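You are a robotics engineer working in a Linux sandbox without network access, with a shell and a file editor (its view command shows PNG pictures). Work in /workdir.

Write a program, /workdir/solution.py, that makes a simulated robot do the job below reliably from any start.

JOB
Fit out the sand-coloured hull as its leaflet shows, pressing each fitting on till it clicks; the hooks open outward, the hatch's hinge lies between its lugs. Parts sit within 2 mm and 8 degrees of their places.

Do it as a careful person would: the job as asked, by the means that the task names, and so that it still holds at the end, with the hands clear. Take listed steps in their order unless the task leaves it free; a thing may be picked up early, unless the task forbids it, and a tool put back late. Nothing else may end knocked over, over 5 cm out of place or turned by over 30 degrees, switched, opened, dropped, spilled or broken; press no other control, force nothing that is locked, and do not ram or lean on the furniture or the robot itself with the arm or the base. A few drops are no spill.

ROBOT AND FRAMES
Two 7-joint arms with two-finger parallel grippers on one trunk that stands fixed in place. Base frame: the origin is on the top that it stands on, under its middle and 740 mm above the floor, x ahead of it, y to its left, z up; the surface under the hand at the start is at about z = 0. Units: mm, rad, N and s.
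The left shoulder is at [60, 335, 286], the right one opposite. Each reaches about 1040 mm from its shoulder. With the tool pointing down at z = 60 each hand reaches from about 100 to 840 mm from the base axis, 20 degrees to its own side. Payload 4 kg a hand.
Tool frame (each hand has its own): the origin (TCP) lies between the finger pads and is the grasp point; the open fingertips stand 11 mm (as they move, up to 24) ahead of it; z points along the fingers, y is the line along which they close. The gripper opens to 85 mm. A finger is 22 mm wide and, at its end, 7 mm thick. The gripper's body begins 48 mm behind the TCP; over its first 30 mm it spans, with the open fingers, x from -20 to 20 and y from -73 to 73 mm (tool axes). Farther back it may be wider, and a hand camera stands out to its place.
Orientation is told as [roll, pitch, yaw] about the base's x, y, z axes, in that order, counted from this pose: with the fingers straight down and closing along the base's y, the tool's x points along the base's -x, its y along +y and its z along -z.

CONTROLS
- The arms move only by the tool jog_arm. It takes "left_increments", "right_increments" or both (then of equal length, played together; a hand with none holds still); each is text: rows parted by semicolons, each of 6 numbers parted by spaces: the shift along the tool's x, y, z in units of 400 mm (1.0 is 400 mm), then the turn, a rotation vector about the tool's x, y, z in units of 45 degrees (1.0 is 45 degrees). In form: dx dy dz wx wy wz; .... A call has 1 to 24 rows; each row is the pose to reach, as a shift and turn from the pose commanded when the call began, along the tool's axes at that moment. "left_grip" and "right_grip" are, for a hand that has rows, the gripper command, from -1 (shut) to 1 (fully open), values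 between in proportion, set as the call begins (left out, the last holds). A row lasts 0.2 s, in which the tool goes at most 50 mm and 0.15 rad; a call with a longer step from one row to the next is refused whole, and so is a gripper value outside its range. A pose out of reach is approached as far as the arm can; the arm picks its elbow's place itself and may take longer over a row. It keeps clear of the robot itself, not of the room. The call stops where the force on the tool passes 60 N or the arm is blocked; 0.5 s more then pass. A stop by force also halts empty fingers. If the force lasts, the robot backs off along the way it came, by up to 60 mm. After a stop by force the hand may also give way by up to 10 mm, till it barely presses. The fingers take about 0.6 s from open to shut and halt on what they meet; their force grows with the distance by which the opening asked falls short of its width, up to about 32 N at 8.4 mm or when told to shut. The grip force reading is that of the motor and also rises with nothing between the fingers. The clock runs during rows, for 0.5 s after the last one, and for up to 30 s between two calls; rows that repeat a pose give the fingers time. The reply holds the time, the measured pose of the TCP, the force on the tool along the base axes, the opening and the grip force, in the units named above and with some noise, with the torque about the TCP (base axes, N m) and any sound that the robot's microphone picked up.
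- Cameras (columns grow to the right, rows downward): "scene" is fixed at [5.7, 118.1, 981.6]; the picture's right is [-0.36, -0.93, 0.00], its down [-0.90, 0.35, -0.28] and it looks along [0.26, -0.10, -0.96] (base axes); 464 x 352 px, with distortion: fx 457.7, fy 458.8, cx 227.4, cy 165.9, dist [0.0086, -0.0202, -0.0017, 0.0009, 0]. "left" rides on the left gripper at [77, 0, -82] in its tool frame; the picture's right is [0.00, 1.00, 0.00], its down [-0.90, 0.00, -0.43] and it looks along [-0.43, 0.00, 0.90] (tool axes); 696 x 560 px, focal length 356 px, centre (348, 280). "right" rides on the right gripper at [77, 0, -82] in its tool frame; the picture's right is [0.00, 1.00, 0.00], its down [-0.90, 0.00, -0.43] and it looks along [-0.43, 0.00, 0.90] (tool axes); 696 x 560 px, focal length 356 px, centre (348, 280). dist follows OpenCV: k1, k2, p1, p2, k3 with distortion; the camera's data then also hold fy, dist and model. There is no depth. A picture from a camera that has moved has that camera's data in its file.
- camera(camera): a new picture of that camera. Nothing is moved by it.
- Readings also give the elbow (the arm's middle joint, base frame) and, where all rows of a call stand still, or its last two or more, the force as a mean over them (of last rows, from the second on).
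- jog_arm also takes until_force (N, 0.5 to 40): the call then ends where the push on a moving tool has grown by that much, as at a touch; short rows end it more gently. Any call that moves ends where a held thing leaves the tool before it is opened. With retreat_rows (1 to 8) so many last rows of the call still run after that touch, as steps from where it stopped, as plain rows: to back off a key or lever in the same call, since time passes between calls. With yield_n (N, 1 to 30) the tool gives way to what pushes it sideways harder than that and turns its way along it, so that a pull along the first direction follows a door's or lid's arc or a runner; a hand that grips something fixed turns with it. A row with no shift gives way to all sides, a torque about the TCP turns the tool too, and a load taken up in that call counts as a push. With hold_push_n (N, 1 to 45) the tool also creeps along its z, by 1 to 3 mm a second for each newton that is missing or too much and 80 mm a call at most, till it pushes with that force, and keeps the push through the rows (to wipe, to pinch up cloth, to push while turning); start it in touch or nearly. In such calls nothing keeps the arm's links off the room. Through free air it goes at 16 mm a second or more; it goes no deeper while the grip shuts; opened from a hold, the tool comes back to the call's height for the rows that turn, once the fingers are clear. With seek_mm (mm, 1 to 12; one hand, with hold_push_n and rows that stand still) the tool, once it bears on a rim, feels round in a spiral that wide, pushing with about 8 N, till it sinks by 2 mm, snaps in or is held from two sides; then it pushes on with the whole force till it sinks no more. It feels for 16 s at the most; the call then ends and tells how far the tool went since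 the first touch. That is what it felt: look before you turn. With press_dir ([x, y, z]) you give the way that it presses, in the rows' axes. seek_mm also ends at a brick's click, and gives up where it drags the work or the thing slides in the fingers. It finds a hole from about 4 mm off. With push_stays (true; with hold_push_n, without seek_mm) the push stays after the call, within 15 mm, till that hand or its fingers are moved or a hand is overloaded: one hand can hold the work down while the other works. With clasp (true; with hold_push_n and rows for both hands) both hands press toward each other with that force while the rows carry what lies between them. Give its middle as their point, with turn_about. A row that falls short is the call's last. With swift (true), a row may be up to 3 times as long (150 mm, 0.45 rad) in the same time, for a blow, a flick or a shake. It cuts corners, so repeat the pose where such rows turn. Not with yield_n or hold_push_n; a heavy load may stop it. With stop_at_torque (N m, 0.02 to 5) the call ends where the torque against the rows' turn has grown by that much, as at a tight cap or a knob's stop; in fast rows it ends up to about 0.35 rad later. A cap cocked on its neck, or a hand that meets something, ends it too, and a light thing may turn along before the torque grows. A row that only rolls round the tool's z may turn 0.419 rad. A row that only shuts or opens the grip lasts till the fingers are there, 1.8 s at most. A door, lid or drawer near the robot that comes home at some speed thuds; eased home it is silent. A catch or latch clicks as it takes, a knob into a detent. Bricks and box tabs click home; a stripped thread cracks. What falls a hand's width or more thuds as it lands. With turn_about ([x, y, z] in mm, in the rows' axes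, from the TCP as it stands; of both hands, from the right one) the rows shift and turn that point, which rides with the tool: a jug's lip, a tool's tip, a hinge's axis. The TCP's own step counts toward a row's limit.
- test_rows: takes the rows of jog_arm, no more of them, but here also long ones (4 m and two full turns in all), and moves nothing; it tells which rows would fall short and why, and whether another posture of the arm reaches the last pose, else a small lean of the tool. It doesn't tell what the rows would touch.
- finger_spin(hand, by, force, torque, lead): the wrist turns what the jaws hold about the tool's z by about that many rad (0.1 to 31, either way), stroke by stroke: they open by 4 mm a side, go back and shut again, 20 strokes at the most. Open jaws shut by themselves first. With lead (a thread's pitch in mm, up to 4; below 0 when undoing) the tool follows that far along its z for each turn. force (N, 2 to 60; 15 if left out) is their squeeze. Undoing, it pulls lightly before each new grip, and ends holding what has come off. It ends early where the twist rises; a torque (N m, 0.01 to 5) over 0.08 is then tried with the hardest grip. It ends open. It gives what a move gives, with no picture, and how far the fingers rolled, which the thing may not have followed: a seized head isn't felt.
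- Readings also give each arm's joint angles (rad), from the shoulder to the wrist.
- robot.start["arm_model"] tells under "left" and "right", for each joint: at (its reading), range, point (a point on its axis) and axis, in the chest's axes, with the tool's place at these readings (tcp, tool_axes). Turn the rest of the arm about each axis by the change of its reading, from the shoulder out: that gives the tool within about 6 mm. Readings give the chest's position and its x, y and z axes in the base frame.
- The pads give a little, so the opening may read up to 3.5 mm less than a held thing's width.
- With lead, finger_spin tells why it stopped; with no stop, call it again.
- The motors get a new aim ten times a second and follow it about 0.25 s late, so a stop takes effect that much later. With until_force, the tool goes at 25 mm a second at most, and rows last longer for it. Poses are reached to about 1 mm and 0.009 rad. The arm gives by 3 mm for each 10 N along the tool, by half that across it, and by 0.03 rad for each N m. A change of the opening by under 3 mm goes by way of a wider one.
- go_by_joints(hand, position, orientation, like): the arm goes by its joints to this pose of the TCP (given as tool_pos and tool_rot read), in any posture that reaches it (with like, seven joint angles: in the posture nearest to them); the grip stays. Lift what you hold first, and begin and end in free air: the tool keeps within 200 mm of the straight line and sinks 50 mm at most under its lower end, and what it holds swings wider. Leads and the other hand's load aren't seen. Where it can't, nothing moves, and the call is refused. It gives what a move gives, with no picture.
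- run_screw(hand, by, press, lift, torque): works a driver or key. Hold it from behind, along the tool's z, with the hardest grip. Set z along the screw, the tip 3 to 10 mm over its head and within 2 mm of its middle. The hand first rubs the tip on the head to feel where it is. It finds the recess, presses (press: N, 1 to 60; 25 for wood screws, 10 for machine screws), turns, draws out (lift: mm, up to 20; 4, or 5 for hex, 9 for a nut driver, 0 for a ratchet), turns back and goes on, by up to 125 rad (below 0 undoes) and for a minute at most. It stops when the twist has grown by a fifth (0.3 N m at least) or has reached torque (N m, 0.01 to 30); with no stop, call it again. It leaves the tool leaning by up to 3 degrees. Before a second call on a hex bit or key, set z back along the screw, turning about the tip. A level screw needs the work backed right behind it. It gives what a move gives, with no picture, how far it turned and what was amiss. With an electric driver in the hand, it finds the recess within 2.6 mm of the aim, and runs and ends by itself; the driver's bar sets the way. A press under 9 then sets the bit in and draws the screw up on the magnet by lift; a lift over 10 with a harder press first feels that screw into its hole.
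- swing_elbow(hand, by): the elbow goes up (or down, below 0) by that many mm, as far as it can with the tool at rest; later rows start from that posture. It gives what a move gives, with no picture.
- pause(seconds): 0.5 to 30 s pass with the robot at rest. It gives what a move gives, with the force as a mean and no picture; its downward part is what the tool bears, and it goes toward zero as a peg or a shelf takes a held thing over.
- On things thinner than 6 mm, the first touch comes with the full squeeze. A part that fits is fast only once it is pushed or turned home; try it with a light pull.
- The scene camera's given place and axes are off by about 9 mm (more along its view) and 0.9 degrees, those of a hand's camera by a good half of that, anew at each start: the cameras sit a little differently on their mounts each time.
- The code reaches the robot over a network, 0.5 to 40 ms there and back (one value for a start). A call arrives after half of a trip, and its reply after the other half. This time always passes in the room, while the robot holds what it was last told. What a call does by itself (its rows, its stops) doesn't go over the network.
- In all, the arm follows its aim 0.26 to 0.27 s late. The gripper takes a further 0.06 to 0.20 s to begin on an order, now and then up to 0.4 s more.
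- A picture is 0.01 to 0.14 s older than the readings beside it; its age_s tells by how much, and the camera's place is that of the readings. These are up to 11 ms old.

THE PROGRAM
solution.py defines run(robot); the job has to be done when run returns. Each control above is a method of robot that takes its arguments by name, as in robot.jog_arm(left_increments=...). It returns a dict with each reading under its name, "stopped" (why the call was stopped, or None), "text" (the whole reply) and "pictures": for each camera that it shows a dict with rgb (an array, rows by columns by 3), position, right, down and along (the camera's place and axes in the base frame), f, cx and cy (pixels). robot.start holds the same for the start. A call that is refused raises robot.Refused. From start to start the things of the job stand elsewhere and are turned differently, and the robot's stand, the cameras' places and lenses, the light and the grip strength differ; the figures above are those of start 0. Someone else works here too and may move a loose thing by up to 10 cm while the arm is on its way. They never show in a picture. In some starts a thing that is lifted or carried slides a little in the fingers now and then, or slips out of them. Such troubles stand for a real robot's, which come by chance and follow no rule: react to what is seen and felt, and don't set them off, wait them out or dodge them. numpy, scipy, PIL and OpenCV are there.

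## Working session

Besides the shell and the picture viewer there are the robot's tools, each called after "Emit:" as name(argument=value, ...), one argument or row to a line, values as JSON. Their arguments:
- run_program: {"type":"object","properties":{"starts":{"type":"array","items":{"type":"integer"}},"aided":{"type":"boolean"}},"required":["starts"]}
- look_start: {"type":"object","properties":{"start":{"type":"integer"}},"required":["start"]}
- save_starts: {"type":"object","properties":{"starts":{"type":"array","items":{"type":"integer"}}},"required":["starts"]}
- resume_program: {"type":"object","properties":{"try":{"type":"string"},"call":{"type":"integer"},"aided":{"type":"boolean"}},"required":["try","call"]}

Start 0 reads:
time_s: 0.0
left_tool_pos: [376.2, 264.3, 349.9]
left_tool_rot: [0.0, 0.0, 0.0]
left_ft_force: [0.3, 0.4, 0.6]
left_wrist_torque: [0.03, 0.04, 0.0]
left_grip_width: 85.3
left_grasp_force: 0.1
left_joint angles: [0.038, 0.033, -0.168, 1.688, 0.005, 1.421, 2.936]
left_elbow: [73.6, 335.8, 707.6]
right_tool_pos: [374.0, -38.8, 348.4]
right_tool_rot: [0.0, 0.0, 0.0]
right_ft_force: [0.8, 0.7, 0.4]
right_wrist_torque: [-0.01, 0.0, 0.02]
right_grip_width: 85.4
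right_grasp_force: 0.0
right_joint angles: [0.707, 0.281, -0.054, 1.395, 0.016, 1.468, 2.382]
right_elbow: [152.3, -258.2, 688.5]
chest position: [0.1, -0.2, 285.8]
chest axes: [[1.0, -0.0002, 0.0], [0.0002, 1.0, 0.0], [0.0, 0.0, 1.0]]
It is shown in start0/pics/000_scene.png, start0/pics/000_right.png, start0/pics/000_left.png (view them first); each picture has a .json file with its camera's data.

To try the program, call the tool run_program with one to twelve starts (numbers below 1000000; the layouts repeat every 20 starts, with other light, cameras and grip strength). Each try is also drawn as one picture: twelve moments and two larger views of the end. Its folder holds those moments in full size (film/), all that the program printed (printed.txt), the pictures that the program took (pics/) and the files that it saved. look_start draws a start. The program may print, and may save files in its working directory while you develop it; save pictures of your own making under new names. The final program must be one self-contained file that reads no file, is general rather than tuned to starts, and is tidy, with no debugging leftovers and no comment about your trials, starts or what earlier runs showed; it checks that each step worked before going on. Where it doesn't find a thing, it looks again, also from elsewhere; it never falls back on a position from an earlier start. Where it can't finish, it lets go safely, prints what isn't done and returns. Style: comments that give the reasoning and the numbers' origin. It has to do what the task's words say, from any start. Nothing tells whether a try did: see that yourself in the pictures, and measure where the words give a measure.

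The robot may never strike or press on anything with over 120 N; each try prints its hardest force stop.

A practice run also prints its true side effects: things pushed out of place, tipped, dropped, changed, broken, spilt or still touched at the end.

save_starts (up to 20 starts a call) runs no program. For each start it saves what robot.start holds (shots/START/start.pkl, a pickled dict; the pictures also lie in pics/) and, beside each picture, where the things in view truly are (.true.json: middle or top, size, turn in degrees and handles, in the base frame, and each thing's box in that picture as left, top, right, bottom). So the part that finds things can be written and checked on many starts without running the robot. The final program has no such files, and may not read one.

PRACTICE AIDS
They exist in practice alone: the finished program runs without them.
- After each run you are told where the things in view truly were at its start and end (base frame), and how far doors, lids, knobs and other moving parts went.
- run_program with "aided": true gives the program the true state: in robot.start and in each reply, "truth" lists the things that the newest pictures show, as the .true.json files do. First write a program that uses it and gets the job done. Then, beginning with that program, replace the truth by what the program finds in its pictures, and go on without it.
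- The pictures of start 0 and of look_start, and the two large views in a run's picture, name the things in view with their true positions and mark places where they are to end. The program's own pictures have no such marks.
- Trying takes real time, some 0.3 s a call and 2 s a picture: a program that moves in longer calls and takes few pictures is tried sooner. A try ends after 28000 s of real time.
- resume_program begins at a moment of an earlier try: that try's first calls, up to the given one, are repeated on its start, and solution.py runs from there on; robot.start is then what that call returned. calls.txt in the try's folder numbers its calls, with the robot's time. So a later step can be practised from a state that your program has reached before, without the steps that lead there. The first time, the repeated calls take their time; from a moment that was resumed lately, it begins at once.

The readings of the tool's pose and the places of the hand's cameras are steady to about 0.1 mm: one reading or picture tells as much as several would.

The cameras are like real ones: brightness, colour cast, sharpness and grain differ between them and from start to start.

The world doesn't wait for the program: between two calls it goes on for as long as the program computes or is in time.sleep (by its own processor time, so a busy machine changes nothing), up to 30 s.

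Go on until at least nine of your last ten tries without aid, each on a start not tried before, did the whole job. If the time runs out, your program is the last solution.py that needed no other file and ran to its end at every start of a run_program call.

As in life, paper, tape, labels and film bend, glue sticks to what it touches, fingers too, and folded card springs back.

```bash
cd /workdir; ls -laR . | head -50; cat start0/pics/*.json; nproc; free -g; python3 -V; pip list 2>/dev/null
```

```text
.:
total 16
drwxr-xr-x  4 agent agent 4096 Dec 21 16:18 .
drwxr-xr-x 22 root  root  4096 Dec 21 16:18 ..
drwxr-xr-x  2 agent agent 4096 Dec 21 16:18 pics
drwxr-xr-x  3 agent agent 4096 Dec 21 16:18 start0

./pics:
total 8
drwxr-xr-x 2 agent agent 4096 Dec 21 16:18 .
drwxr-xr-x 4 agent agent 4096 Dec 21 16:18 ..

./start0:
total 12
drwxr-xr-x 3 agent agent 4096 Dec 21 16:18 .
drwxr-xr-x 4 agent agent 4096 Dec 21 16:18 ..
drwxr-xr-x 2 agent agent 4096 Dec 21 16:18 pics

./start0/pics:
total 1228
drwxr-xr-x 2 agent agent   4096 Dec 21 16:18 .
drwxr-xr-x 3 agent agent   4096 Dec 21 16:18 ..
-rw-r--r-- 1 agent agent    191 Jan  1  1970 000_left.json
-rw-r--r-- 1 agent agent 456469 Jan  1  1970 000_left.png
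-rw-r--r-- 1 agent agent    192 Jan  1  1970 000_right.json
-rw-r--r-- 1 agent agent 531644 Jan  1  1970 000_right.png
-rw-r--r-- 1 agent agent    272 Jan  1  1970 000_scene.json
-rw-r--r-- 1 agent agent 243753 Jan  1  1970 000_scene.png
{"position": [298.5, 264.8, 432.0], "right": [0.0006, 1.0, 0.0011], "down": [0.9026, -0.001, 0.4306], "along": [0.4306, 0.0007, -0.9026], "f": 356.0, "cx": 348.0, "cy": 280.0, "age_s": 0.133}{"position": [296.8, -38.3, 430.9], "right": [0.0002, 1.0, 0.0007], "down": [0.9022, -0.0004, 0.4311], "along": [0.4311, 0.0005, -0.9022], "f": 356.0, "cx": 348.0, "cy": 280.0, "age_s": 0.116}{"position": [5.7, 118.1, 981.6], "right": [-0.3609, -0.9326, 0.0], "down": [-0.896, 0.3467, -0.2774], "along": [0.2587, -0.1001, -0.9608], "f": 457.7, "cx": 227.4, "cy": 165.9, "fy": 458.8, "dist": [0.0086, -0.0202, -0.0017, 0.0009, 0], "model": "radial", "age_s": 0.107}2
               total        used        free      shared  buff/cache   available
Mem:               3           0           3           0           0           3
Swap:              0           0           0
Python 3.13.15
```

View /workdir/start0/pics/000_scene.png

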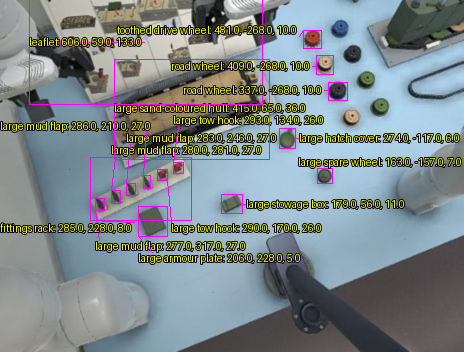

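View /workdir/start0/pics/000_right.png

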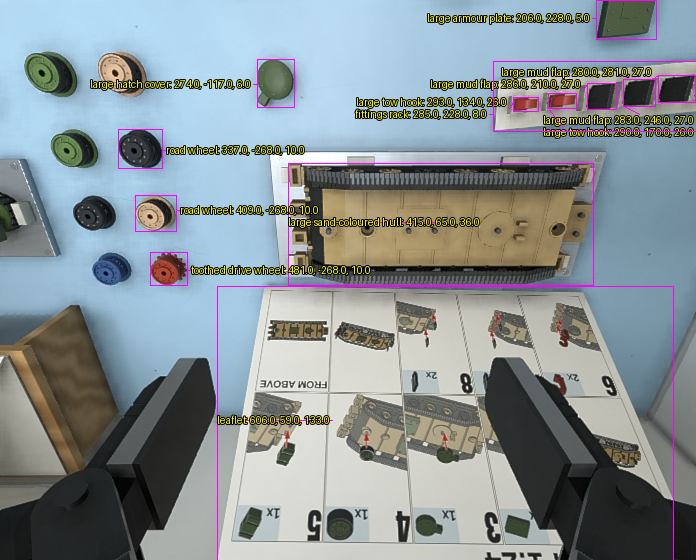

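View /workdir/start0/pics/000_left.png

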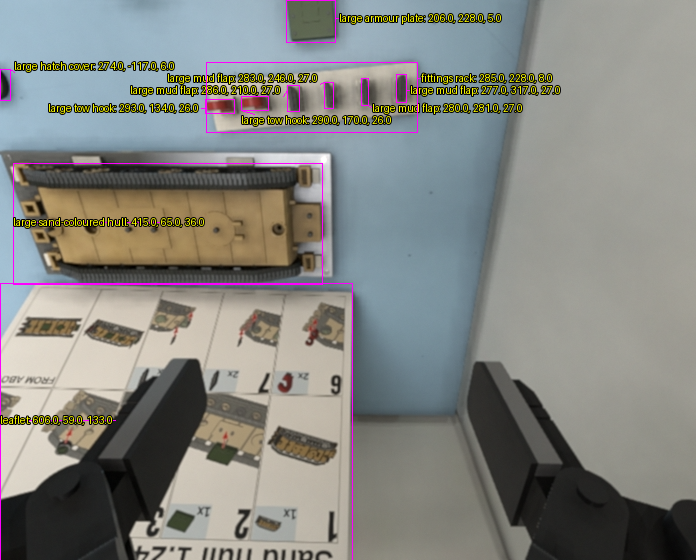

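Emit:
save_starts(
  starts=[0,1,2,3,4,5,6,7,8,9,10,11,12,13,14,15,16,17,18,19],
)

```text
shots/0: start.pkl, pics/000_scene.true.json, pics/000_right.true.json, pics/000_left.true.json
shots/1: start.pkl, pics/000_scene.true.json, pics/000_right.true.json, pics/000_left.true.json
shots/2: start.pkl, pics/000_scene.true.json, pics/000_right.true.json, pics/000_left.true.json
shots/3: start.pkl, pics/000_scene.true.json, pics/000_right.true.json, pics/000_left.true.json
shots/4: start.pkl, pics/000_scene.true.json, pics/000_right.true.json, pics/000_left.true.json
shots/5: start.pkl, pics/000_scene.true.json, pics/000_right.true.json, pics/000_left.true.json
shots/6: start.pkl, pics/000_scene.true.json, pics/000_right.true.json, pics/000_left.true.json
shots/7: start.pkl, pics/000_scene.true.json, pics/000_right.true.json, pics/000_left.true.json
shots/8: start.pkl, pics/000_scene.true.json, pics/000_right.true.json, pics/000_left.true.json
shots/9: start.pkl, pics/000_scene.true.json, pics/000_right.true.json, pics/000_left.true.json
shots/10: start.pkl, pics/000_scene.true.json, pics/000_right.true.json, pics/000_left.true.json
shots/11: start.pkl, pics/000_scene.true.json, pics/000_right.true.json, pics/000_left.true.json
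shots/12: start.pkl, pics/000_scene.true.json, pics/000_right.true.json, pics/000_left.true.json
shots/13: start.pkl, pics/000_scene.true.json, pics/000_right.true.json, pics/000_left.true.json
shots/14: start.pkl, pics/000_scene.true.json, pics/000_right.true.json, pics/000_left.true.json
shots/15: start.pkl, pics/000_scene.true.json, pics/000_right.true.json, pics/000_left.true.json
shots/16: start.pkl, pics/000_scene.true.json, pics/000_right.true.json, pics/000_left.true.json
shots/17: start.pkl, pics/000_scene.true.json, pics/000_right.true.json, pics/000_left.true.json
shots/18: start.pkl, pics/000_scene.true.json, pics/000_right.true.json, pics/000_left.true.json
shots/19: start.pkl, pics/000_scene.true.json, pics/000_right.true.json, pics/000_left.true.json
```

```bash
cd /workdir; ls -R shots/0; cat shots/0/pics/000_scene.true.json; echo; python3 -c "
import pickle
d=pickle.load(open('shots/0/start.pkl','rb'))
for k,v in d.items():
    if k!='pictures': print(k,v)
print({k:{a:(b if a!='rgb' else b.shape) for a,b in v.items()} for k,v in d['pictures'].items()})
"; python3 -c "import cv2,scipy,numpy;print(cv2.__version__,scipy.__version__,numpy.__version__)"; which gcc g++ cc; python3 -c "import matplotlib"
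```

```text
shots/0:
pics
start.pkl

shots/0/pics:
000_left.json
000_left.png
000_left.true.json
000_right.json
000_right.png
000_right.true.json
000_scene.json
000_scene.png
000_scene.true.json
{"time_s": 0.0, "things": [{"name": "large mud flap", "centre": [277.0, 317.0, 27.0], "size": [5.0, 22.0, 37.0], "yaw": -85.0, "tilt": 0, "foot_top_z": [8.0, 45.0], "box": [95, 198, 104, 210]}, {"name": "large mud flap", "centre": [280.0, 281.0, 27.0], "size": [5.0, 22.0, 37.0], "yaw": -85.0, "tilt": 0, "foot_top_z": [8.0, 45.0], "box": [111, 190, 120, 203]}, {"name": "large mud flap", "centre": [283.0, 246.0, 27.0], "size": [5.0, 22.0, 37.0], "yaw": -85.0, "tilt": 0, "foot_top_z": [8.0, 45.0], "box": [126, 183, 135, 195]}, {"name": "large mud flap", "centre": [286.0, 210.0, 27.0], "size": [5.0, 22.0, 37.0], "yaw": -85.0, "tilt": 0, "foot_top_z": [8.0, 45.0], "box": [143, 175, 150, 188]}, {"name": "large tow hook", "centre": [290.0, 170.0, 26.0], "size": [21.0, 12.0, 38.0], "yaw": -85.0, "tilt": 0, "foot_top_z": [7.0, 45.0], "box": [157, 169, 167, 180]}, {"name": "large tow hook", "centre": [293.0, 134.0, 26.0], "size": [21.0, 12.0, 38.0], "yaw": -85.0, "tilt": 0, "foot_top_z": [7.0, 45.0], "box": [173, 162, 183, 173]}, {"name": "large spare wheel", "centre": [163.0, -157.0, 7.0], "size": [30.0, 30.0, 14.0], "yaw": 144.0, "tilt": 0, "foot_top_z": [0.0, 14.0], "box": [317, 168, 332, 183]}, {"name": "large armour plate", "centre": [206.0, 228.0, 5.0], "size": [52.0, 44.0, 10.0], "yaw": -176.0, "tilt": 0, "foot_top_z": [0.0, 10.0], "box": [138, 206, 167, 236]}, {"name": "large hatch cover", "centre": [274.0, -117.0, 6.0], "size": [46.0, 36.0, 11.0], "yaw": 142.0, "tilt": 0, "foot_top_z": [0.0, 11.0], "box": [279, 128, 295, 148]}, {"name": "large stowage box", "centre": [179.0, 56.0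, 11.0], "size": [22.0, 40.0, 22.0], "yaw": -175.0, "tilt": 0, "foot_top_z": [0.0, 22.0], "box": [221, 194, 242, 213]}, {"name": "large sand-coloured hull", "centre": [415.0, 65.0, 36.0], "size": [338.0, 127.0, 53.0], "yaw": -90.0, "tilt": 0, "foot_top_z": [10.0, 63.0], "box": [114, 59, 269, 159]}, {"name": "fittings rack", "centre": [285.0, 228.0, 8.0], "size": [220.0, 48.0, 15.0], "yaw": -85.0, "tilt": 0, "foot_top_z": [0.0, 15.0], "box": [90, 157, 191, 220]}, {"name": "leaflet", "centre": [606.0, 59.0, 133.0], "size": [420.0, 193.0, 265.0], "yaw": -91.0, "tilt": 0, "foot_top_z": [0.0, 265.0], "box": [29, -24, 262, 104]}, {"name": "road wheel", "centre": [409.0, -268.0, 10.0], "size": [41.0, 41.0, 20.0], "yaw": -90.0, "tilt": 0, "foot_top_z": [0.0, 20.0], "box": [316, 55, 333, 74]}, {"name": "road wheel", "centre": [337.0, -268.0, 10.0], "size": [41.0, 41.0, 20.0], "yaw": -90.0, "tilt": 0, "foot_top_z": [0.0, 20.0], "box": [328, 82, 347, 100]}, {"name": "toothed drive wheel", "centre": [481.0, -268.0, 10.0], "size": [41.0, 41.0, 20.0], "yaw": -90.0, "tilt": 0, "foot_top_z": [0.0, 20.0], "box": [303, 30, 321, 48]}]}
stopped None
text time_s: 0.0
left_tool_pos: [376.2, 264.3, 349.9]
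left_tool_rot: [0.0, 0.0, 0.0]
left_ft_force: [0.3, 0.4, 0.6]
left_wrist_torque: [0.03, 0.04, 0.0]
left_grip_width: 85.3
left_grasp_force: 0.1
left_joint angles: [0.038, 0.033, -0.168, 1.688, 0.005, 1.421, 2.936]
left_elbow: [73.6, 335.8, 707.6]
right_tool_pos: [374.0, -38.8, 348.4]
right_tool_rot: [0.0, 0.0, 0.0]
right_ft_force: [0.8, 0.7, 0.4]
right_wrist_torque: [-0.01, 0.0, 0.02]
right_grip_width: 85.4
right_grasp_force: 0.0
right_joint angles: [0.707, 0.281, -0.054, 1.395, 0.016, 1.468, 2.382]
right_elbow: [152.3, -258.2, 688.5]
chest position: [0.1, -0.2, 285.8]
chest axes: [[1.0, -0.0002, 0.0], [0.0002, 1.0, 0.0], [0.0, 0.0, 1.0]]
time_s 0.0
left_tool_pos [376.2, 264.3, 349.9]
left_tool_rot [0.0, 0.0, 0.0]
left_ft_force [0.3, 0.4, 0.6]
left_wrist_torque [0.03, 0.04, 0.0]
left_grip_width 85.3
left_grasp_force 0.1
left_joint angles [0.038, 0.033, -0.168, 1.688, 0.005, 1.421, 2.936]
left_elbow [73.6, 335.8, 707.6]
right_tool_pos [374.0, -38.8, 348.4]
right_tool_rot [0.0, 0.0, 0.0]
right_ft_force [0.8, 0.7, 0.4]
right_wrist_torque [-0.01, 0.0, 0.02]
right_grip_width 85.4
right_grasp_force 0.0
right_joint angles [0.707, 0.281, -0.054, 1.395, 0.016, 1.468, 2.382]
right_elbow [152.3, -258.2, 688.5]
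chest position [0.1, -0.2, 285.8]
chest axes [[1.0, -0.0002, 0.0], [0.0002, 1.0, 0.0], [0.0, 0.0, 1.0]]
arm_model {'left': {'at': [0.0384, 0.03368, -0.1679, 1.68773, 0.00559, 1.42087, 2.93495], 'range': [[-3.05433, 3.05433], [-2.19911, 2.19911], [-3.05433, 3.05433], [0.03491, 2.53073], [-3.05433, 3.05433], [-2.04204, 2.04204], [-3.05433, 3.05433]], 'point': [[60.0, 330.0, -128.3], [60.2, 335.4, 0.0], [67.5, 341.5, 210.3], [73.3, 335.0, 420.6], [273.7, 286.4, 389.5], [376.2, 264.7, 373.6], [376.1, 264.5, 206.2]], 'axis': [[0.0, 0.0, -1.0], [0.0383, 0.9993, 0.0], [0.0337, -0.0013, 0.9994], [0.2047, 0.9788, -0.0056], [0.9677, -0.2032, -0.1495], [0.2055, 0.9787, -0.0001], [-0.0001, 0.0, -1.0]], 'slides': [False, False, False, False, False, False, False], 'tcp': [376.1, 264.5, 64.1], 'tool_axes': [[-1.0, 0.0003, 0.0001], [0.0003, 1.0, 0.0], [-0.0001, 0.0, -1.0]]}, 'right': {'at': [0.70599, 0.2803, -0.05411, 1.39382, 0.01571, 1.46765, 2.38185], 'range': [[-3.05433, 3.05433], [-2.19911, 2.19911], [-3.05433, 3.05433], [0.03491, 2.53073], [-3.05433, 3.05433], [-2.04204, 2.04204], [-3.05433, 3.05433]], 'point': [[60.0, -330.0, -128.3], [63.5, -334.1, 0.0], [111.9, -301.2, 202.2], [151.8, -258.8, 404.5], [297.8, -111.4, 383.1], [374.1, -38.7, 372.3], [374.1, -38.6, 204.8]], 'axis': [[0.0, 0.0, 1.0], [-0.6488, 0.7609, 0.0], [-0.2106, -0.1795, -0.961], [-0.6874, 0.7261, 0.015], [-0.7213, -0.685, 0.1027], [-0.6887, 0.7251, -0.0007], [-0.0006, 0.0004, 1.0]], 'slides': [False, False, False, False, False, False, False], 'tcp': [374.1, -38.7, 62.8], 'tool_axes': [[-1.0, 0.0001, -0.0006], [0.0001, 1.0, -0.0004], [0.0006, -0.0004, -1.0]]}}
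{'scene': {'position': array([  5.7, 118.1, 981.6]), 'right': array([-0.3609, -0.9326,  0.    ]), 'down': array([-0.896 ,  0.3467, -0.2774]), 'along': array([ 0.2587, -0.1001, -0.9608]), 'f': 457.7, 'cx': 227.4, 'cy': 165.9, 'fy': 458.8, 'dist': array([ 0.0086, -0.0202, -0.0017,  0.0009,  0.    ]), 'model': 'radial', 'age_s': 0.107, 'rgb': (352, 464, 3)}, 'right': {'position': array([296.8, -38.3, 430.9]), 'right': array([2.e-04, 1.e+00, 7.e-04]), 'down': array([ 9.022e-01, -4.000e-04,  4.311e-01]), 'along': array([ 4.311e-01,  5.000e-04, -9.022e-01]), 'f': 356.0, 'cx': 348.0, 'cy': 280.0, 'age_s': 0.116, 'rgb': (560, 696, 3)}, 'left': {'position': array([298.5, 264.8, 432. ]), 'right': array([6.0e-04, 1.0e+00, 1.1e-03]), 'down': array([ 0.9026, -0.001 ,  0.4306]), 'along': array([ 4.306e-01,  7.000e-04, -9.026e-01]), 'f': 356.0, 'cx': 348.0, 'cy': 280.0, 'age_s': 0.133, 'rgb': (560, 696, 3)}}
4.12.0 1.16.1 2.3.5which: no gcc in (/usr/local/sbin:/usr/local/bin:/usr/sbin:/usr/bin:/sbin:/bin)
which: no g++ in (/usr/local/sbin:/usr/local/bin:/usr/sbin:/usr/bin:/sbin:/bin)
which: no cc in (/usr/local/sbin:/usr/local/bin:/usr/sbin:/usr/bin:/sbin:/bin)
Traceback (most recent call last):
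  File "<string>", line 1, in <module>
    import matplotlib
ModuleNotFoundError: No module named 'matplotlib'
```

```bash
cd /workdir; mkdir -p v; cat > mont.py <<'E'
import cv2,numpy as np,sys
def mont(files,cols,out,scale=1):
    ims=[cv2.imread(f) if isinstance(f,str) else f for f in files]
    if scale!=1: ims=[cv2.resize(i,None,fx=scale,fy=scale,interpolation=cv2.INTER_AREA if scale<1 else cv2.INTER_CUBIC) for i in ims]
    h=max(i.shape[0] for i in ims);w=max(i.shape[1] for i in ims)
    rows=(len(ims)+cols-1)//cols
    M=np.zeros((rows*h,cols*w,3),np.uint8)
    for k,i in enumerate(ims):
        M[k//cols*h:k//cols*h+i.shape[0],k%cols*w:k%cols*w+i.shape[1]]=i
    cv2.imwrite(out,M)
E
python3 -c "
from mont import *
mont([f'shots/{i}/pics/000_scene.png' for i in range(20)],4,'v/scenes.png')
mont([f'shots/{i}/pics/000_right.png' for i in range(6)],3,'v/r0.png')
mont([f'shots/{i}/pics/000_left.png' for i in range(6)],3,'v/l0.png')
import json,pickle
for i in range(20):
    T={}
    for c in ['scene','left','right']:
        for t in json.load(open(f'shots/{i}/pics/000_{c}.true.json'))['things']:
            T[(t['name'],tuple(t['centre']))]=t
    d=pickle.load(open(f'shots/{i}/start.pkl','rb'))
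    print(i,d['left_tool_pos'],d['right_tool_pos'],d['chest position'],d['pictures']['scene']['position'])
    for k,t in T.items(): print('   ',t['name'],t['centre'],t['size'],t['yaw'],t['tilt'])
" > v/truth.txt; head -80 v/truth.txt; grep -E "^[0-9]|hull|rack|leaflet" v/truth.txt
```

```text
0 [376.2, 264.3, 349.9] [374.0, -38.8, 348.4] [0.1, -0.2, 285.8] [  5.7 118.1 981.6]
    large mud flap [277.0, 317.0, 27.0] [5.0, 22.0, 37.0] -85.0 0
    large mud flap [280.0, 281.0, 27.0] [5.0, 22.0, 37.0] -85.0 0
    large mud flap [283.0, 246.0, 27.0] [5.0, 22.0, 37.0] -85.0 0
    large mud flap [286.0, 210.0, 27.0] [5.0, 22.0, 37.0] -85.0 0
    large tow hook [290.0, 170.0, 26.0] [21.0, 12.0, 38.0] -85.0 0
    large tow hook [293.0, 134.0, 26.0] [21.0, 12.0, 38.0] -85.0 0
    large spare wheel [163.0, -157.0, 7.0] [30.0, 30.0, 14.0] 144.0 0
    large armour plate [206.0, 228.0, 5.0] [52.0, 44.0, 10.0] -176.0 0
    large hatch cover [274.0, -117.0, 6.0] [46.0, 36.0, 11.0] 142.0 0
    large stowage box [179.0, 56.0, 11.0] [22.0, 40.0, 22.0] -175.0 0
    large sand-coloured hull [415.0, 65.0, 36.0] [338.0, 127.0, 53.0] -90.0 0
    fittings rack [285.0, 228.0, 8.0] [220.0, 48.0, 15.0] -85.0 0
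    leaflet [606.0, 59.0, 133.0] [420.0, 193.0, 265.0] -91.0 0
    road wheel [409.0, -268.0, 10.0] [41.0, 41.0, 20.0] -90.0 0
    road wheel [337.0, -268.0, 10.0] [41.0, 41.0, 20.0] -90.0 0
    toothed drive wheel [481.0, -268.0, 10.0] [41.0, 41.0, 20.0] -90.0 0
1 [344.5, 420.2, 371.5] [376.0, 10.9, 294.8] [0.0, 0.1, 286.0] [ 24.8  40.5 957.3]
    large mud flap [297.0, 349.0, 27.0] [5.0, 22.0, 37.0] -91.0 0
    large mud flap [296.0, 313.0, 27.0] [5.0, 22.0, 37.0] -91.0 0
    large mud flap [295.0, 277.0, 27.0] [5.0, 22.0, 37.0] -91.0 0
    large mud flap [295.0, 241.0, 27.0] [5.0, 22.0, 37.0] -91.0 0
    large tow hook [294.0, 202.0, 26.0] [21.0, 12.0, 38.0] -91.0 0
    large tow hook [302.0, 99.0, 19.0] [21.0, 12.0, 38.0] 76.0 0
    large spare wheel [233.0, 100.0, 7.0] [30.0, 30.0, 14.0] -26.0 0
    large armour plate [242.0, -69.0, 5.0] [52.0, 44.0, 10.0] 102.0 0
    large hatch cover [210.0, 219.0, 6.0] [46.0, 36.0, 11.0] 172.0 0
    large stowage box [272.0, 19.0, 11.0] [22.0, 40.0, 22.0] 97.0 0
    large sand-coloured hull [415.0, 115.0, 36.0] [338.0, 127.0, 53.0] -90.0 0
    leaflet [608.0, 89.0, 133.0] [420.0, 193.0, 265.0] -92.0 0
    road wheel [409.0, -218.0, 10.0] [41.0, 41.0, 20.0] -90.0 0
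    road wheel [337.0, -218.0, 10.0] [41.0, 41.0, 20.0] -90.0 0
    toothed drive wheel [481.0, -218.0, 10.0] [41.0, 41.0, 20.0] -90.0 0
    road wheel [265.0, -218.0, 10.0] [41.0, 41.0, 20.0] -90.0 0
2 [278.8, 365.7, 308.0] [452.1, 83.9, 296.4] [0.1, -0.1, 285.8] [111.3  59.6 941.4]
    large mud flap [290.0, 340.0, 27.0] [5.0, 22.0, 37.0] -100.0 0
    large mud flap [284.0, 305.0, 27.0] [5.0, 22.0, 37.0] -100.0 0
    large mud flap [278.0, 269.0, 27.0] [5.0, 22.0, 37.0] -100.0 0
    large mud flap [272.0, 234.0, 27.0] [5.0, 22.0, 37.0] -100.0 0
    large tow hook [288.0, 66.0, 19.0] [21.0, 12.0, 38.0] 8.0 0
    large tow hook [260.0, 159.0, 26.0] [21.0, 12.0, 38.0] -100.0 0
    large spare wheel [366.0, 374.0, 7.0] [30.0, 30.0, 14.0] -98.0 0
    large armour plate [223.0, 1.0, 5.0] [52.0, 44.0, 10.0] -28.0 0
    large hatch cover [300.0, 4.0, 6.0] [46.0, 36.0, 11.0] -63.0 0
    large stowage box [269.0, -99.0, 11.0] [22.0, 40.0, 22.0] 145.0 0
    large sand-coloured hull [415.0, 115.0, 36.0] [338.0, 127.0, 53.0] -90.0 0
    leaflet [608.0, 153.0, 133.0] [420.0, 193.0, 265.0] -91.0 0
    fittings rack [275.0, 251.0, 8.0] [220.0, 48.0, 15.0] -100.0 0
    toothed drive wheel [481.0, -218.0, 10.0] [41.0, 41.0, 20.0] -90.0 0
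    road wheel [409.0, -218.0, 10.0] [41.0, 41.0, 20.0] -90.0 0
    road wheel [337.0, -218.0, 10.0] [41.0, 41.0, 20.0] -90.0 0
3 [407.1, 359.9, 283.6] [376.1, -8.9, 347.0] [-0.1, -0.1, 285.6] [  66.4 -704.8  317.2]
    large mud flap [272.0, 302.0, 27.0] [5.0, 22.0, 37.0] -92.0 0
    large mud flap [271.0, 266.0, 27.0] [5.0, 22.0, 37.0] -92.0 0
    large mud flap [270.0, 230.0, 27.0] [5.0, 22.0, 37.0] -92.0 0
    large mud flap [269.0, 194.0, 27.0] [5.0, 22.0, 37.0] -92.0 0
    large tow hook [285.0, 143.0, 24.0] [21.0, 12.0, 38.0] 144.0 0
    large tow hook [218.0, 16.0, 19.0] [21.0, 12.0, 38.0] 51.0 0
    large spare wheel [295.0, 50.0, 7.0] [30.0, 30.0, 14.0] -10.0 0
    large armour plate [177.0, -172.0, 5.0] [52.0, 44.0, 10.0] 57.0 0
    large hatch cover [390.0, -196.0, 6.0] [46.0, 36.0, 11.0] 86.0 0
    large stowage box [142.0, 112.0, 11.0] [22.0, 40.0, 22.0] -92.0 0
    large sand-coloured hull [415.0, 65.0, 36.0] [338.0, 127.0, 53.0] -90.0 0
    fittings rack [269.0, 212.0, 8.0] [220.0, 48.0, 15.0] -92.0 0
    leaflet [635.0, -2.0, 133.0] [420.0, 193.0, 265.0] -88.0 0
    road wheel [409.0, -268.0, 10.0] [41.0, 41.0, 20.0] -90.0 0
    road wheel [337.0, -268.0, 10.0] [41.0, 41.0, 20.0] -90.0 0
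    toothed drive wheel [481.0, -268.0, 10.0] [41.0, 41.0, 20.0] -90.0 0
4 [278.9, 365.8, 263.1] [375.0, 30.0, 301.4] [0.2, -0.1, 285.7] [-93.3  -2.4 792.7]
    large mud flap [280.0, 262.0, 27.0] [5.0, 22.0, 37.0] -94.0 0
    large mud flap [278.0, 226.0, 27.0] [5.0, 22.0, 37.0] -94.0 0
    large mud flap [276.0, 190.0, 27.0] [5.0, 22.0, 37.0] -94.0 0
    large mud flap [273.0, 154.0, 27.0] [5.0, 22.0, 37.0] -94.0 0
    large tow hook [271.0, 115.0, 26.0] [21.0, 12.0, 38.0] -94.0 0
    large tow hook [268.0, 79.0, 26.0] [21.0, 12.0, 38.0] -94.0 0
    large spare wheel [235.0, -113.0, 7.0] [30.0, 30.0, 14.0] -135.0 0
    large armour plate [187.0, 97.0, 5.0] [52.0, 44.0, 10.0] -127.0 0
    large hatch cover [202.0, 231.0, 6.0] [46.0, 36.0, 11.0] 85.0 0
    large stowage box [149.0, 26.0, 11.0] [22.0, 40.0, 22.0] 63.0 0
    large sand-coloured hull [415.0, 65.0, 36.0] [338.0, 127.0, 53.0] -90.0 0
0 [376.2, 264.3, 349.9] [374.0, -38.8, 348.4] [0.1, -0.2, 285.8] [  5.7 118.1 981.6]
    large sand-coloured hull [415.0, 65.0, 36.0] [338.0, 127.0, 53.0] -90.0 0
    fittings rack [285.0, 228.0, 8.0] [220.0, 48.0, 15.0] -85.0 0
    leaflet [606.0, 59.0, 133.0] [420.0, 193.0, 265.0] -91.0 0
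1 [344.5, 420.2, 371.5] [376.0, 10.9, 294.8] [0.0, 0.1, 286.0] [ 24.8  40.5 957.3]
    large sand-coloured hull [415.0, 115.0, 36.0] [338.0, 127.0, 53.0] -90.0 0
    leaflet [608.0, 89.0, 133.0] [420.0, 193.0, 265.0] -92.0 0
2 [278.8, 365.7, 308.0] [452.1, 83.9, 296.4] [0.1, -0.1, 285.8] [111.3  59.6 941.4]
    large sand-coloured hull [415.0, 115.0, 36.0] [338.0, 127.0, 53.0] -90.0 0
    leaflet [608.0, 153.0, 133.0] [420.0, 193.0, 265.0] -91.0 0
    fittings rack [275.0, 251.0, 8.0] [220.0, 48.0, 15.0] -100.0 0
3 [407.1, 359.9, 283.6] [376.1, -8.9, 347.0] [-0.1, -0.1, 285.6] [  66.4 -704.8  317.2]
    large sand-coloured hull [415.0, 65.0, 36.0] [338.0, 127.0, 53.0] -90.0 0
    fittings rack [269.0, 212.0, 8.0] [220.0, 48.0, 15.0] -92.0 0
    leaflet [635.0, -2.0, 133.0] [420.0, 193.0, 265.0] -88.0 0
4 [278.9, 365.8, 263.1] [375.0, 30.0, 301.4] [0.2, -0.1, 285.7] [-93.3  -2.4 792.7]
    large sand-coloured hull [415.0, 65.0, 36.0] [338.0, 127.0, 53.0] -90.0 0
    fittings rack [274.0, 172.0, 8.0] [220.0, 48.0, 15.0] -94.0 0
    leaflet [628.0, 18.0, 133.0] [420.0, 193.0, 265.0] -90.0 0
5 [273.4, 369.8, 338.9] [374.9, 32.3, 308.2] [0.1, -0.2, 285.9] [-393.3 -432.4 1006.5]
    large sand-coloured hull [415.0, 65.0, 36.0] [338.0, 127.0, 53.0] -90.0 0
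    leaflet [618.0, 69.0, 133.0] [420.0, 193.0, 265.0] -95.0 0
    fittings rack [261.0, 233.0, 8.0] [220.0, 48.0, 15.0] -86.0 0
6 [233.0, 295.3, 319.5] [375.7, -21.8, 273.2] [0.0, 0.0, 285.8] [-13.2 -43.8 972.1]
    large sand-coloured hull [415.0, 65.0, 36.0] [338.0, 127.0, 53.0] -90.0 0
    fittings rack [241.0, 205.0, 8.0] [220.0, 48.0, 15.0] -64.0 0
    leaflet [642.0, 72.0, 133.0] [420.0, 193.0, 265.0] -89.0 0
7 [297.0, 351.0, 302.0] [373.1, 47.4, 308.6] [0.1, 0.1, 285.9] [-92.1   4.2 793.7]
    large sand-coloured hull [415.0, 65.0, 36.0] [338.0, 127.0, 53.0] -90.0 0
    fittings rack [247.0, 217.0, 8.0] [220.0, 48.0, 15.0] -94.0 0
    leaflet [621.0, 132.0, 133.0] [420.0, 193.0, 265.0] -87.0 0
8 [396.0, 371.9, 300.0] [375.2, 28.4, 291.4] [0.0, 0.1, 285.7] [100.6 253.6 979.1]
    large sand-coloured hull [415.0, 65.0, 36.0] [338.0, 127.0, 53.0] -90.0 0
    leaflet [620.0, 144.0, 133.0] [420.0, 193.0, 265.0] -89.0 0
    fittings rack [296.0, 207.0, 8.0] [220.0, 48.0, 15.0] -97.0 0
9 [258.2, 273.7, 281.3] [373.7, -42.1, 370.2] [0.1, -0.1, 285.7] [ 15.  161.1 900.5]
    fittings rack [281.0, 160.0, 8.0] [220.0, 48.0, 15.0] -92.0 0
    large sand-coloured hull [415.0, 65.0, 36.0] [338.0, 127.0, 53.0] -90.0 0
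    leaflet [616.0, 49.0, 133.0] [420.0, 193.0, 265.0] -87.0 0
10 [441.4, 484.7, 310.6] [376.5, 5.1, 339.4] [0.1, 0.0, 286.0] [113.2  89.6 980.3]
    large sand-coloured hull [415.0, 265.0, 36.0] [338.0, 127.0, 53.0] -90.0 0
    fittings rack [267.0, 424.0, 8.0] [220.0, 48.0, 15.0] -86.0 0
11 [398.3, 369.6, 335.2] [373.7, 43.8, 271.4] [-0.1, -0.0, 285.9] [  90.5 -985.6  496.7]
    large sand-coloured hull [415.0, 65.0, 36.0] [338.0, 127.0, 53.0] -90.0 0
    leaflet [617.0, 107.0, 133.0] [420.0, 193.0, 265.0] -84.0 0
    fittings rack [286.0, 229.0, 8.0] [220.0, 48.0, 15.0] -92.0 0
12 [278.8, 365.6, 346.3] [374.1, 40.1, 309.4] [-0.1, 0.0, 285.7] [-92.  -26.3 964.1]
    large sand-coloured hull [415.0, 65.0, 36.0] [338.0, 127.0, 53.0] -90.0 0
    leaflet [633.0, 67.0, 133.0] [420.0, 193.0, 265.0] -90.0 0
    fittings rack [287.0, 233.0, 8.0] [220.0, 48.0, 15.0] -98.0 0
13 [414.0, 470.5, 344.3] [373.2, 49.4, 333.0] [-0.1, 0.0, 286.0] [ 70.1 157.4 992.1]
    large sand-coloured hull [415.0, 165.0, 36.0] [338.0, 127.0, 53.0] -90.0 0
    leaflet [635.0, 78.0, 133.0] [420.0, 193.0, 265.0] -90.0 0
    fittings rack [252.0, 323.0, 8.0] [220.0, 48.0, 15.0] -90.0 0
14 [302.7, 346.1, 356.8] [375.8, -13.7, 295.5] [0.0, 0.2, 285.8] [ 20.6 -30.5 951.7]
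    large sand-coloured hull [415.0, 65.0, 36.0] [338.0, 127.0, 53.0] -90.0 0
    leaflet [613.0, 92.0, 133.0] [420.0, 193.0, 265.0] -91.0 0
    fittings rack [271.0, 189.0, 8.0] [220.0, 48.0, 15.0] -103.0 0
15 [291.2, 355.9, 302.3] [375.7, 16.4, 291.9] [0.2, -0.2, 285.7] [-25.7 -82.3 969.7]
    large sand-coloured hull [415.0, 65.0, 36.0] [338.0, 127.0, 53.0] -90.0 0
    fittings rack [263.0, 235.0, 8.0] [220.0, 48.0, 15.0] -79.0 0
    leaflet [625.0, 110.0, 133.0] [420.0, 193.0, 265.0] -88.0 0
16 [203.9, 316.0, 339.9] [376.1, 10.7, 281.5] [0.2, -0.2, 285.8] [ 17.3 -66.6 971.4]
    leaflet [514.0, 14.0, 133.0] [420.0, 193.0, 265.0] -88.0 0
    large sand-coloured hull [315.0, 65.0, 36.0] [338.0, 127.0, 53.0] -90.0 0
    fittings rack [154.0, 132.0, 8.0] [220.0, 48.0, 15.0] -105.0 0
17 [366.3, 278.1, 343.4] [373.3, -48.8, 303.9] [0.0, -0.1, 285.7] [ 105.5   29.6 1020. ]
    large sand-coloured hull [415.0, 65.0, 36.0] [338.0, 127.0, 53.0] -90.0 0
    leaflet [612.0, -15.0, 133.0] [420.0, 193.0, 265.0] -89.0 0
    fittings rack [288.0, 163.0, 8.0] [220.0, 48.0, 15.0] -90.0 0
18 [205.4, 314.9, 311.0] [368.7, 74.3, 320.3] [-0.0, -0.0, 285.8] [-312.  -479.4  459.8]
    large sand-coloured hull [415.0, 65.0, 36.0] [338.0, 127.0, 53.0] -90.0 0
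    fittings rack [271.0, 195.0, 8.0] [220.0, 48.0, 15.0] -83.0 0
    leaflet [624.0, 83.0, 133.0] [420.0, 193.0, 265.0] -91.0 0
19 [396.7, 371.7, 297.9] [376.3, -2.0, 314.5] [0.0, -0.2, 285.7] [  2.7 -51.  981.7]
    large sand-coloured hull [415.0, 65.0, 36.0] [338.0, 127.0, 53.0] -90.0 0
    leaflet [633.0, 125.0, 133.0] [420.0, 193.0, 265.0] -88.0 0
    fittings rack [247.0, 210.0, 8.0] [220.0, 48.0, 15.0] -109.0 0
```

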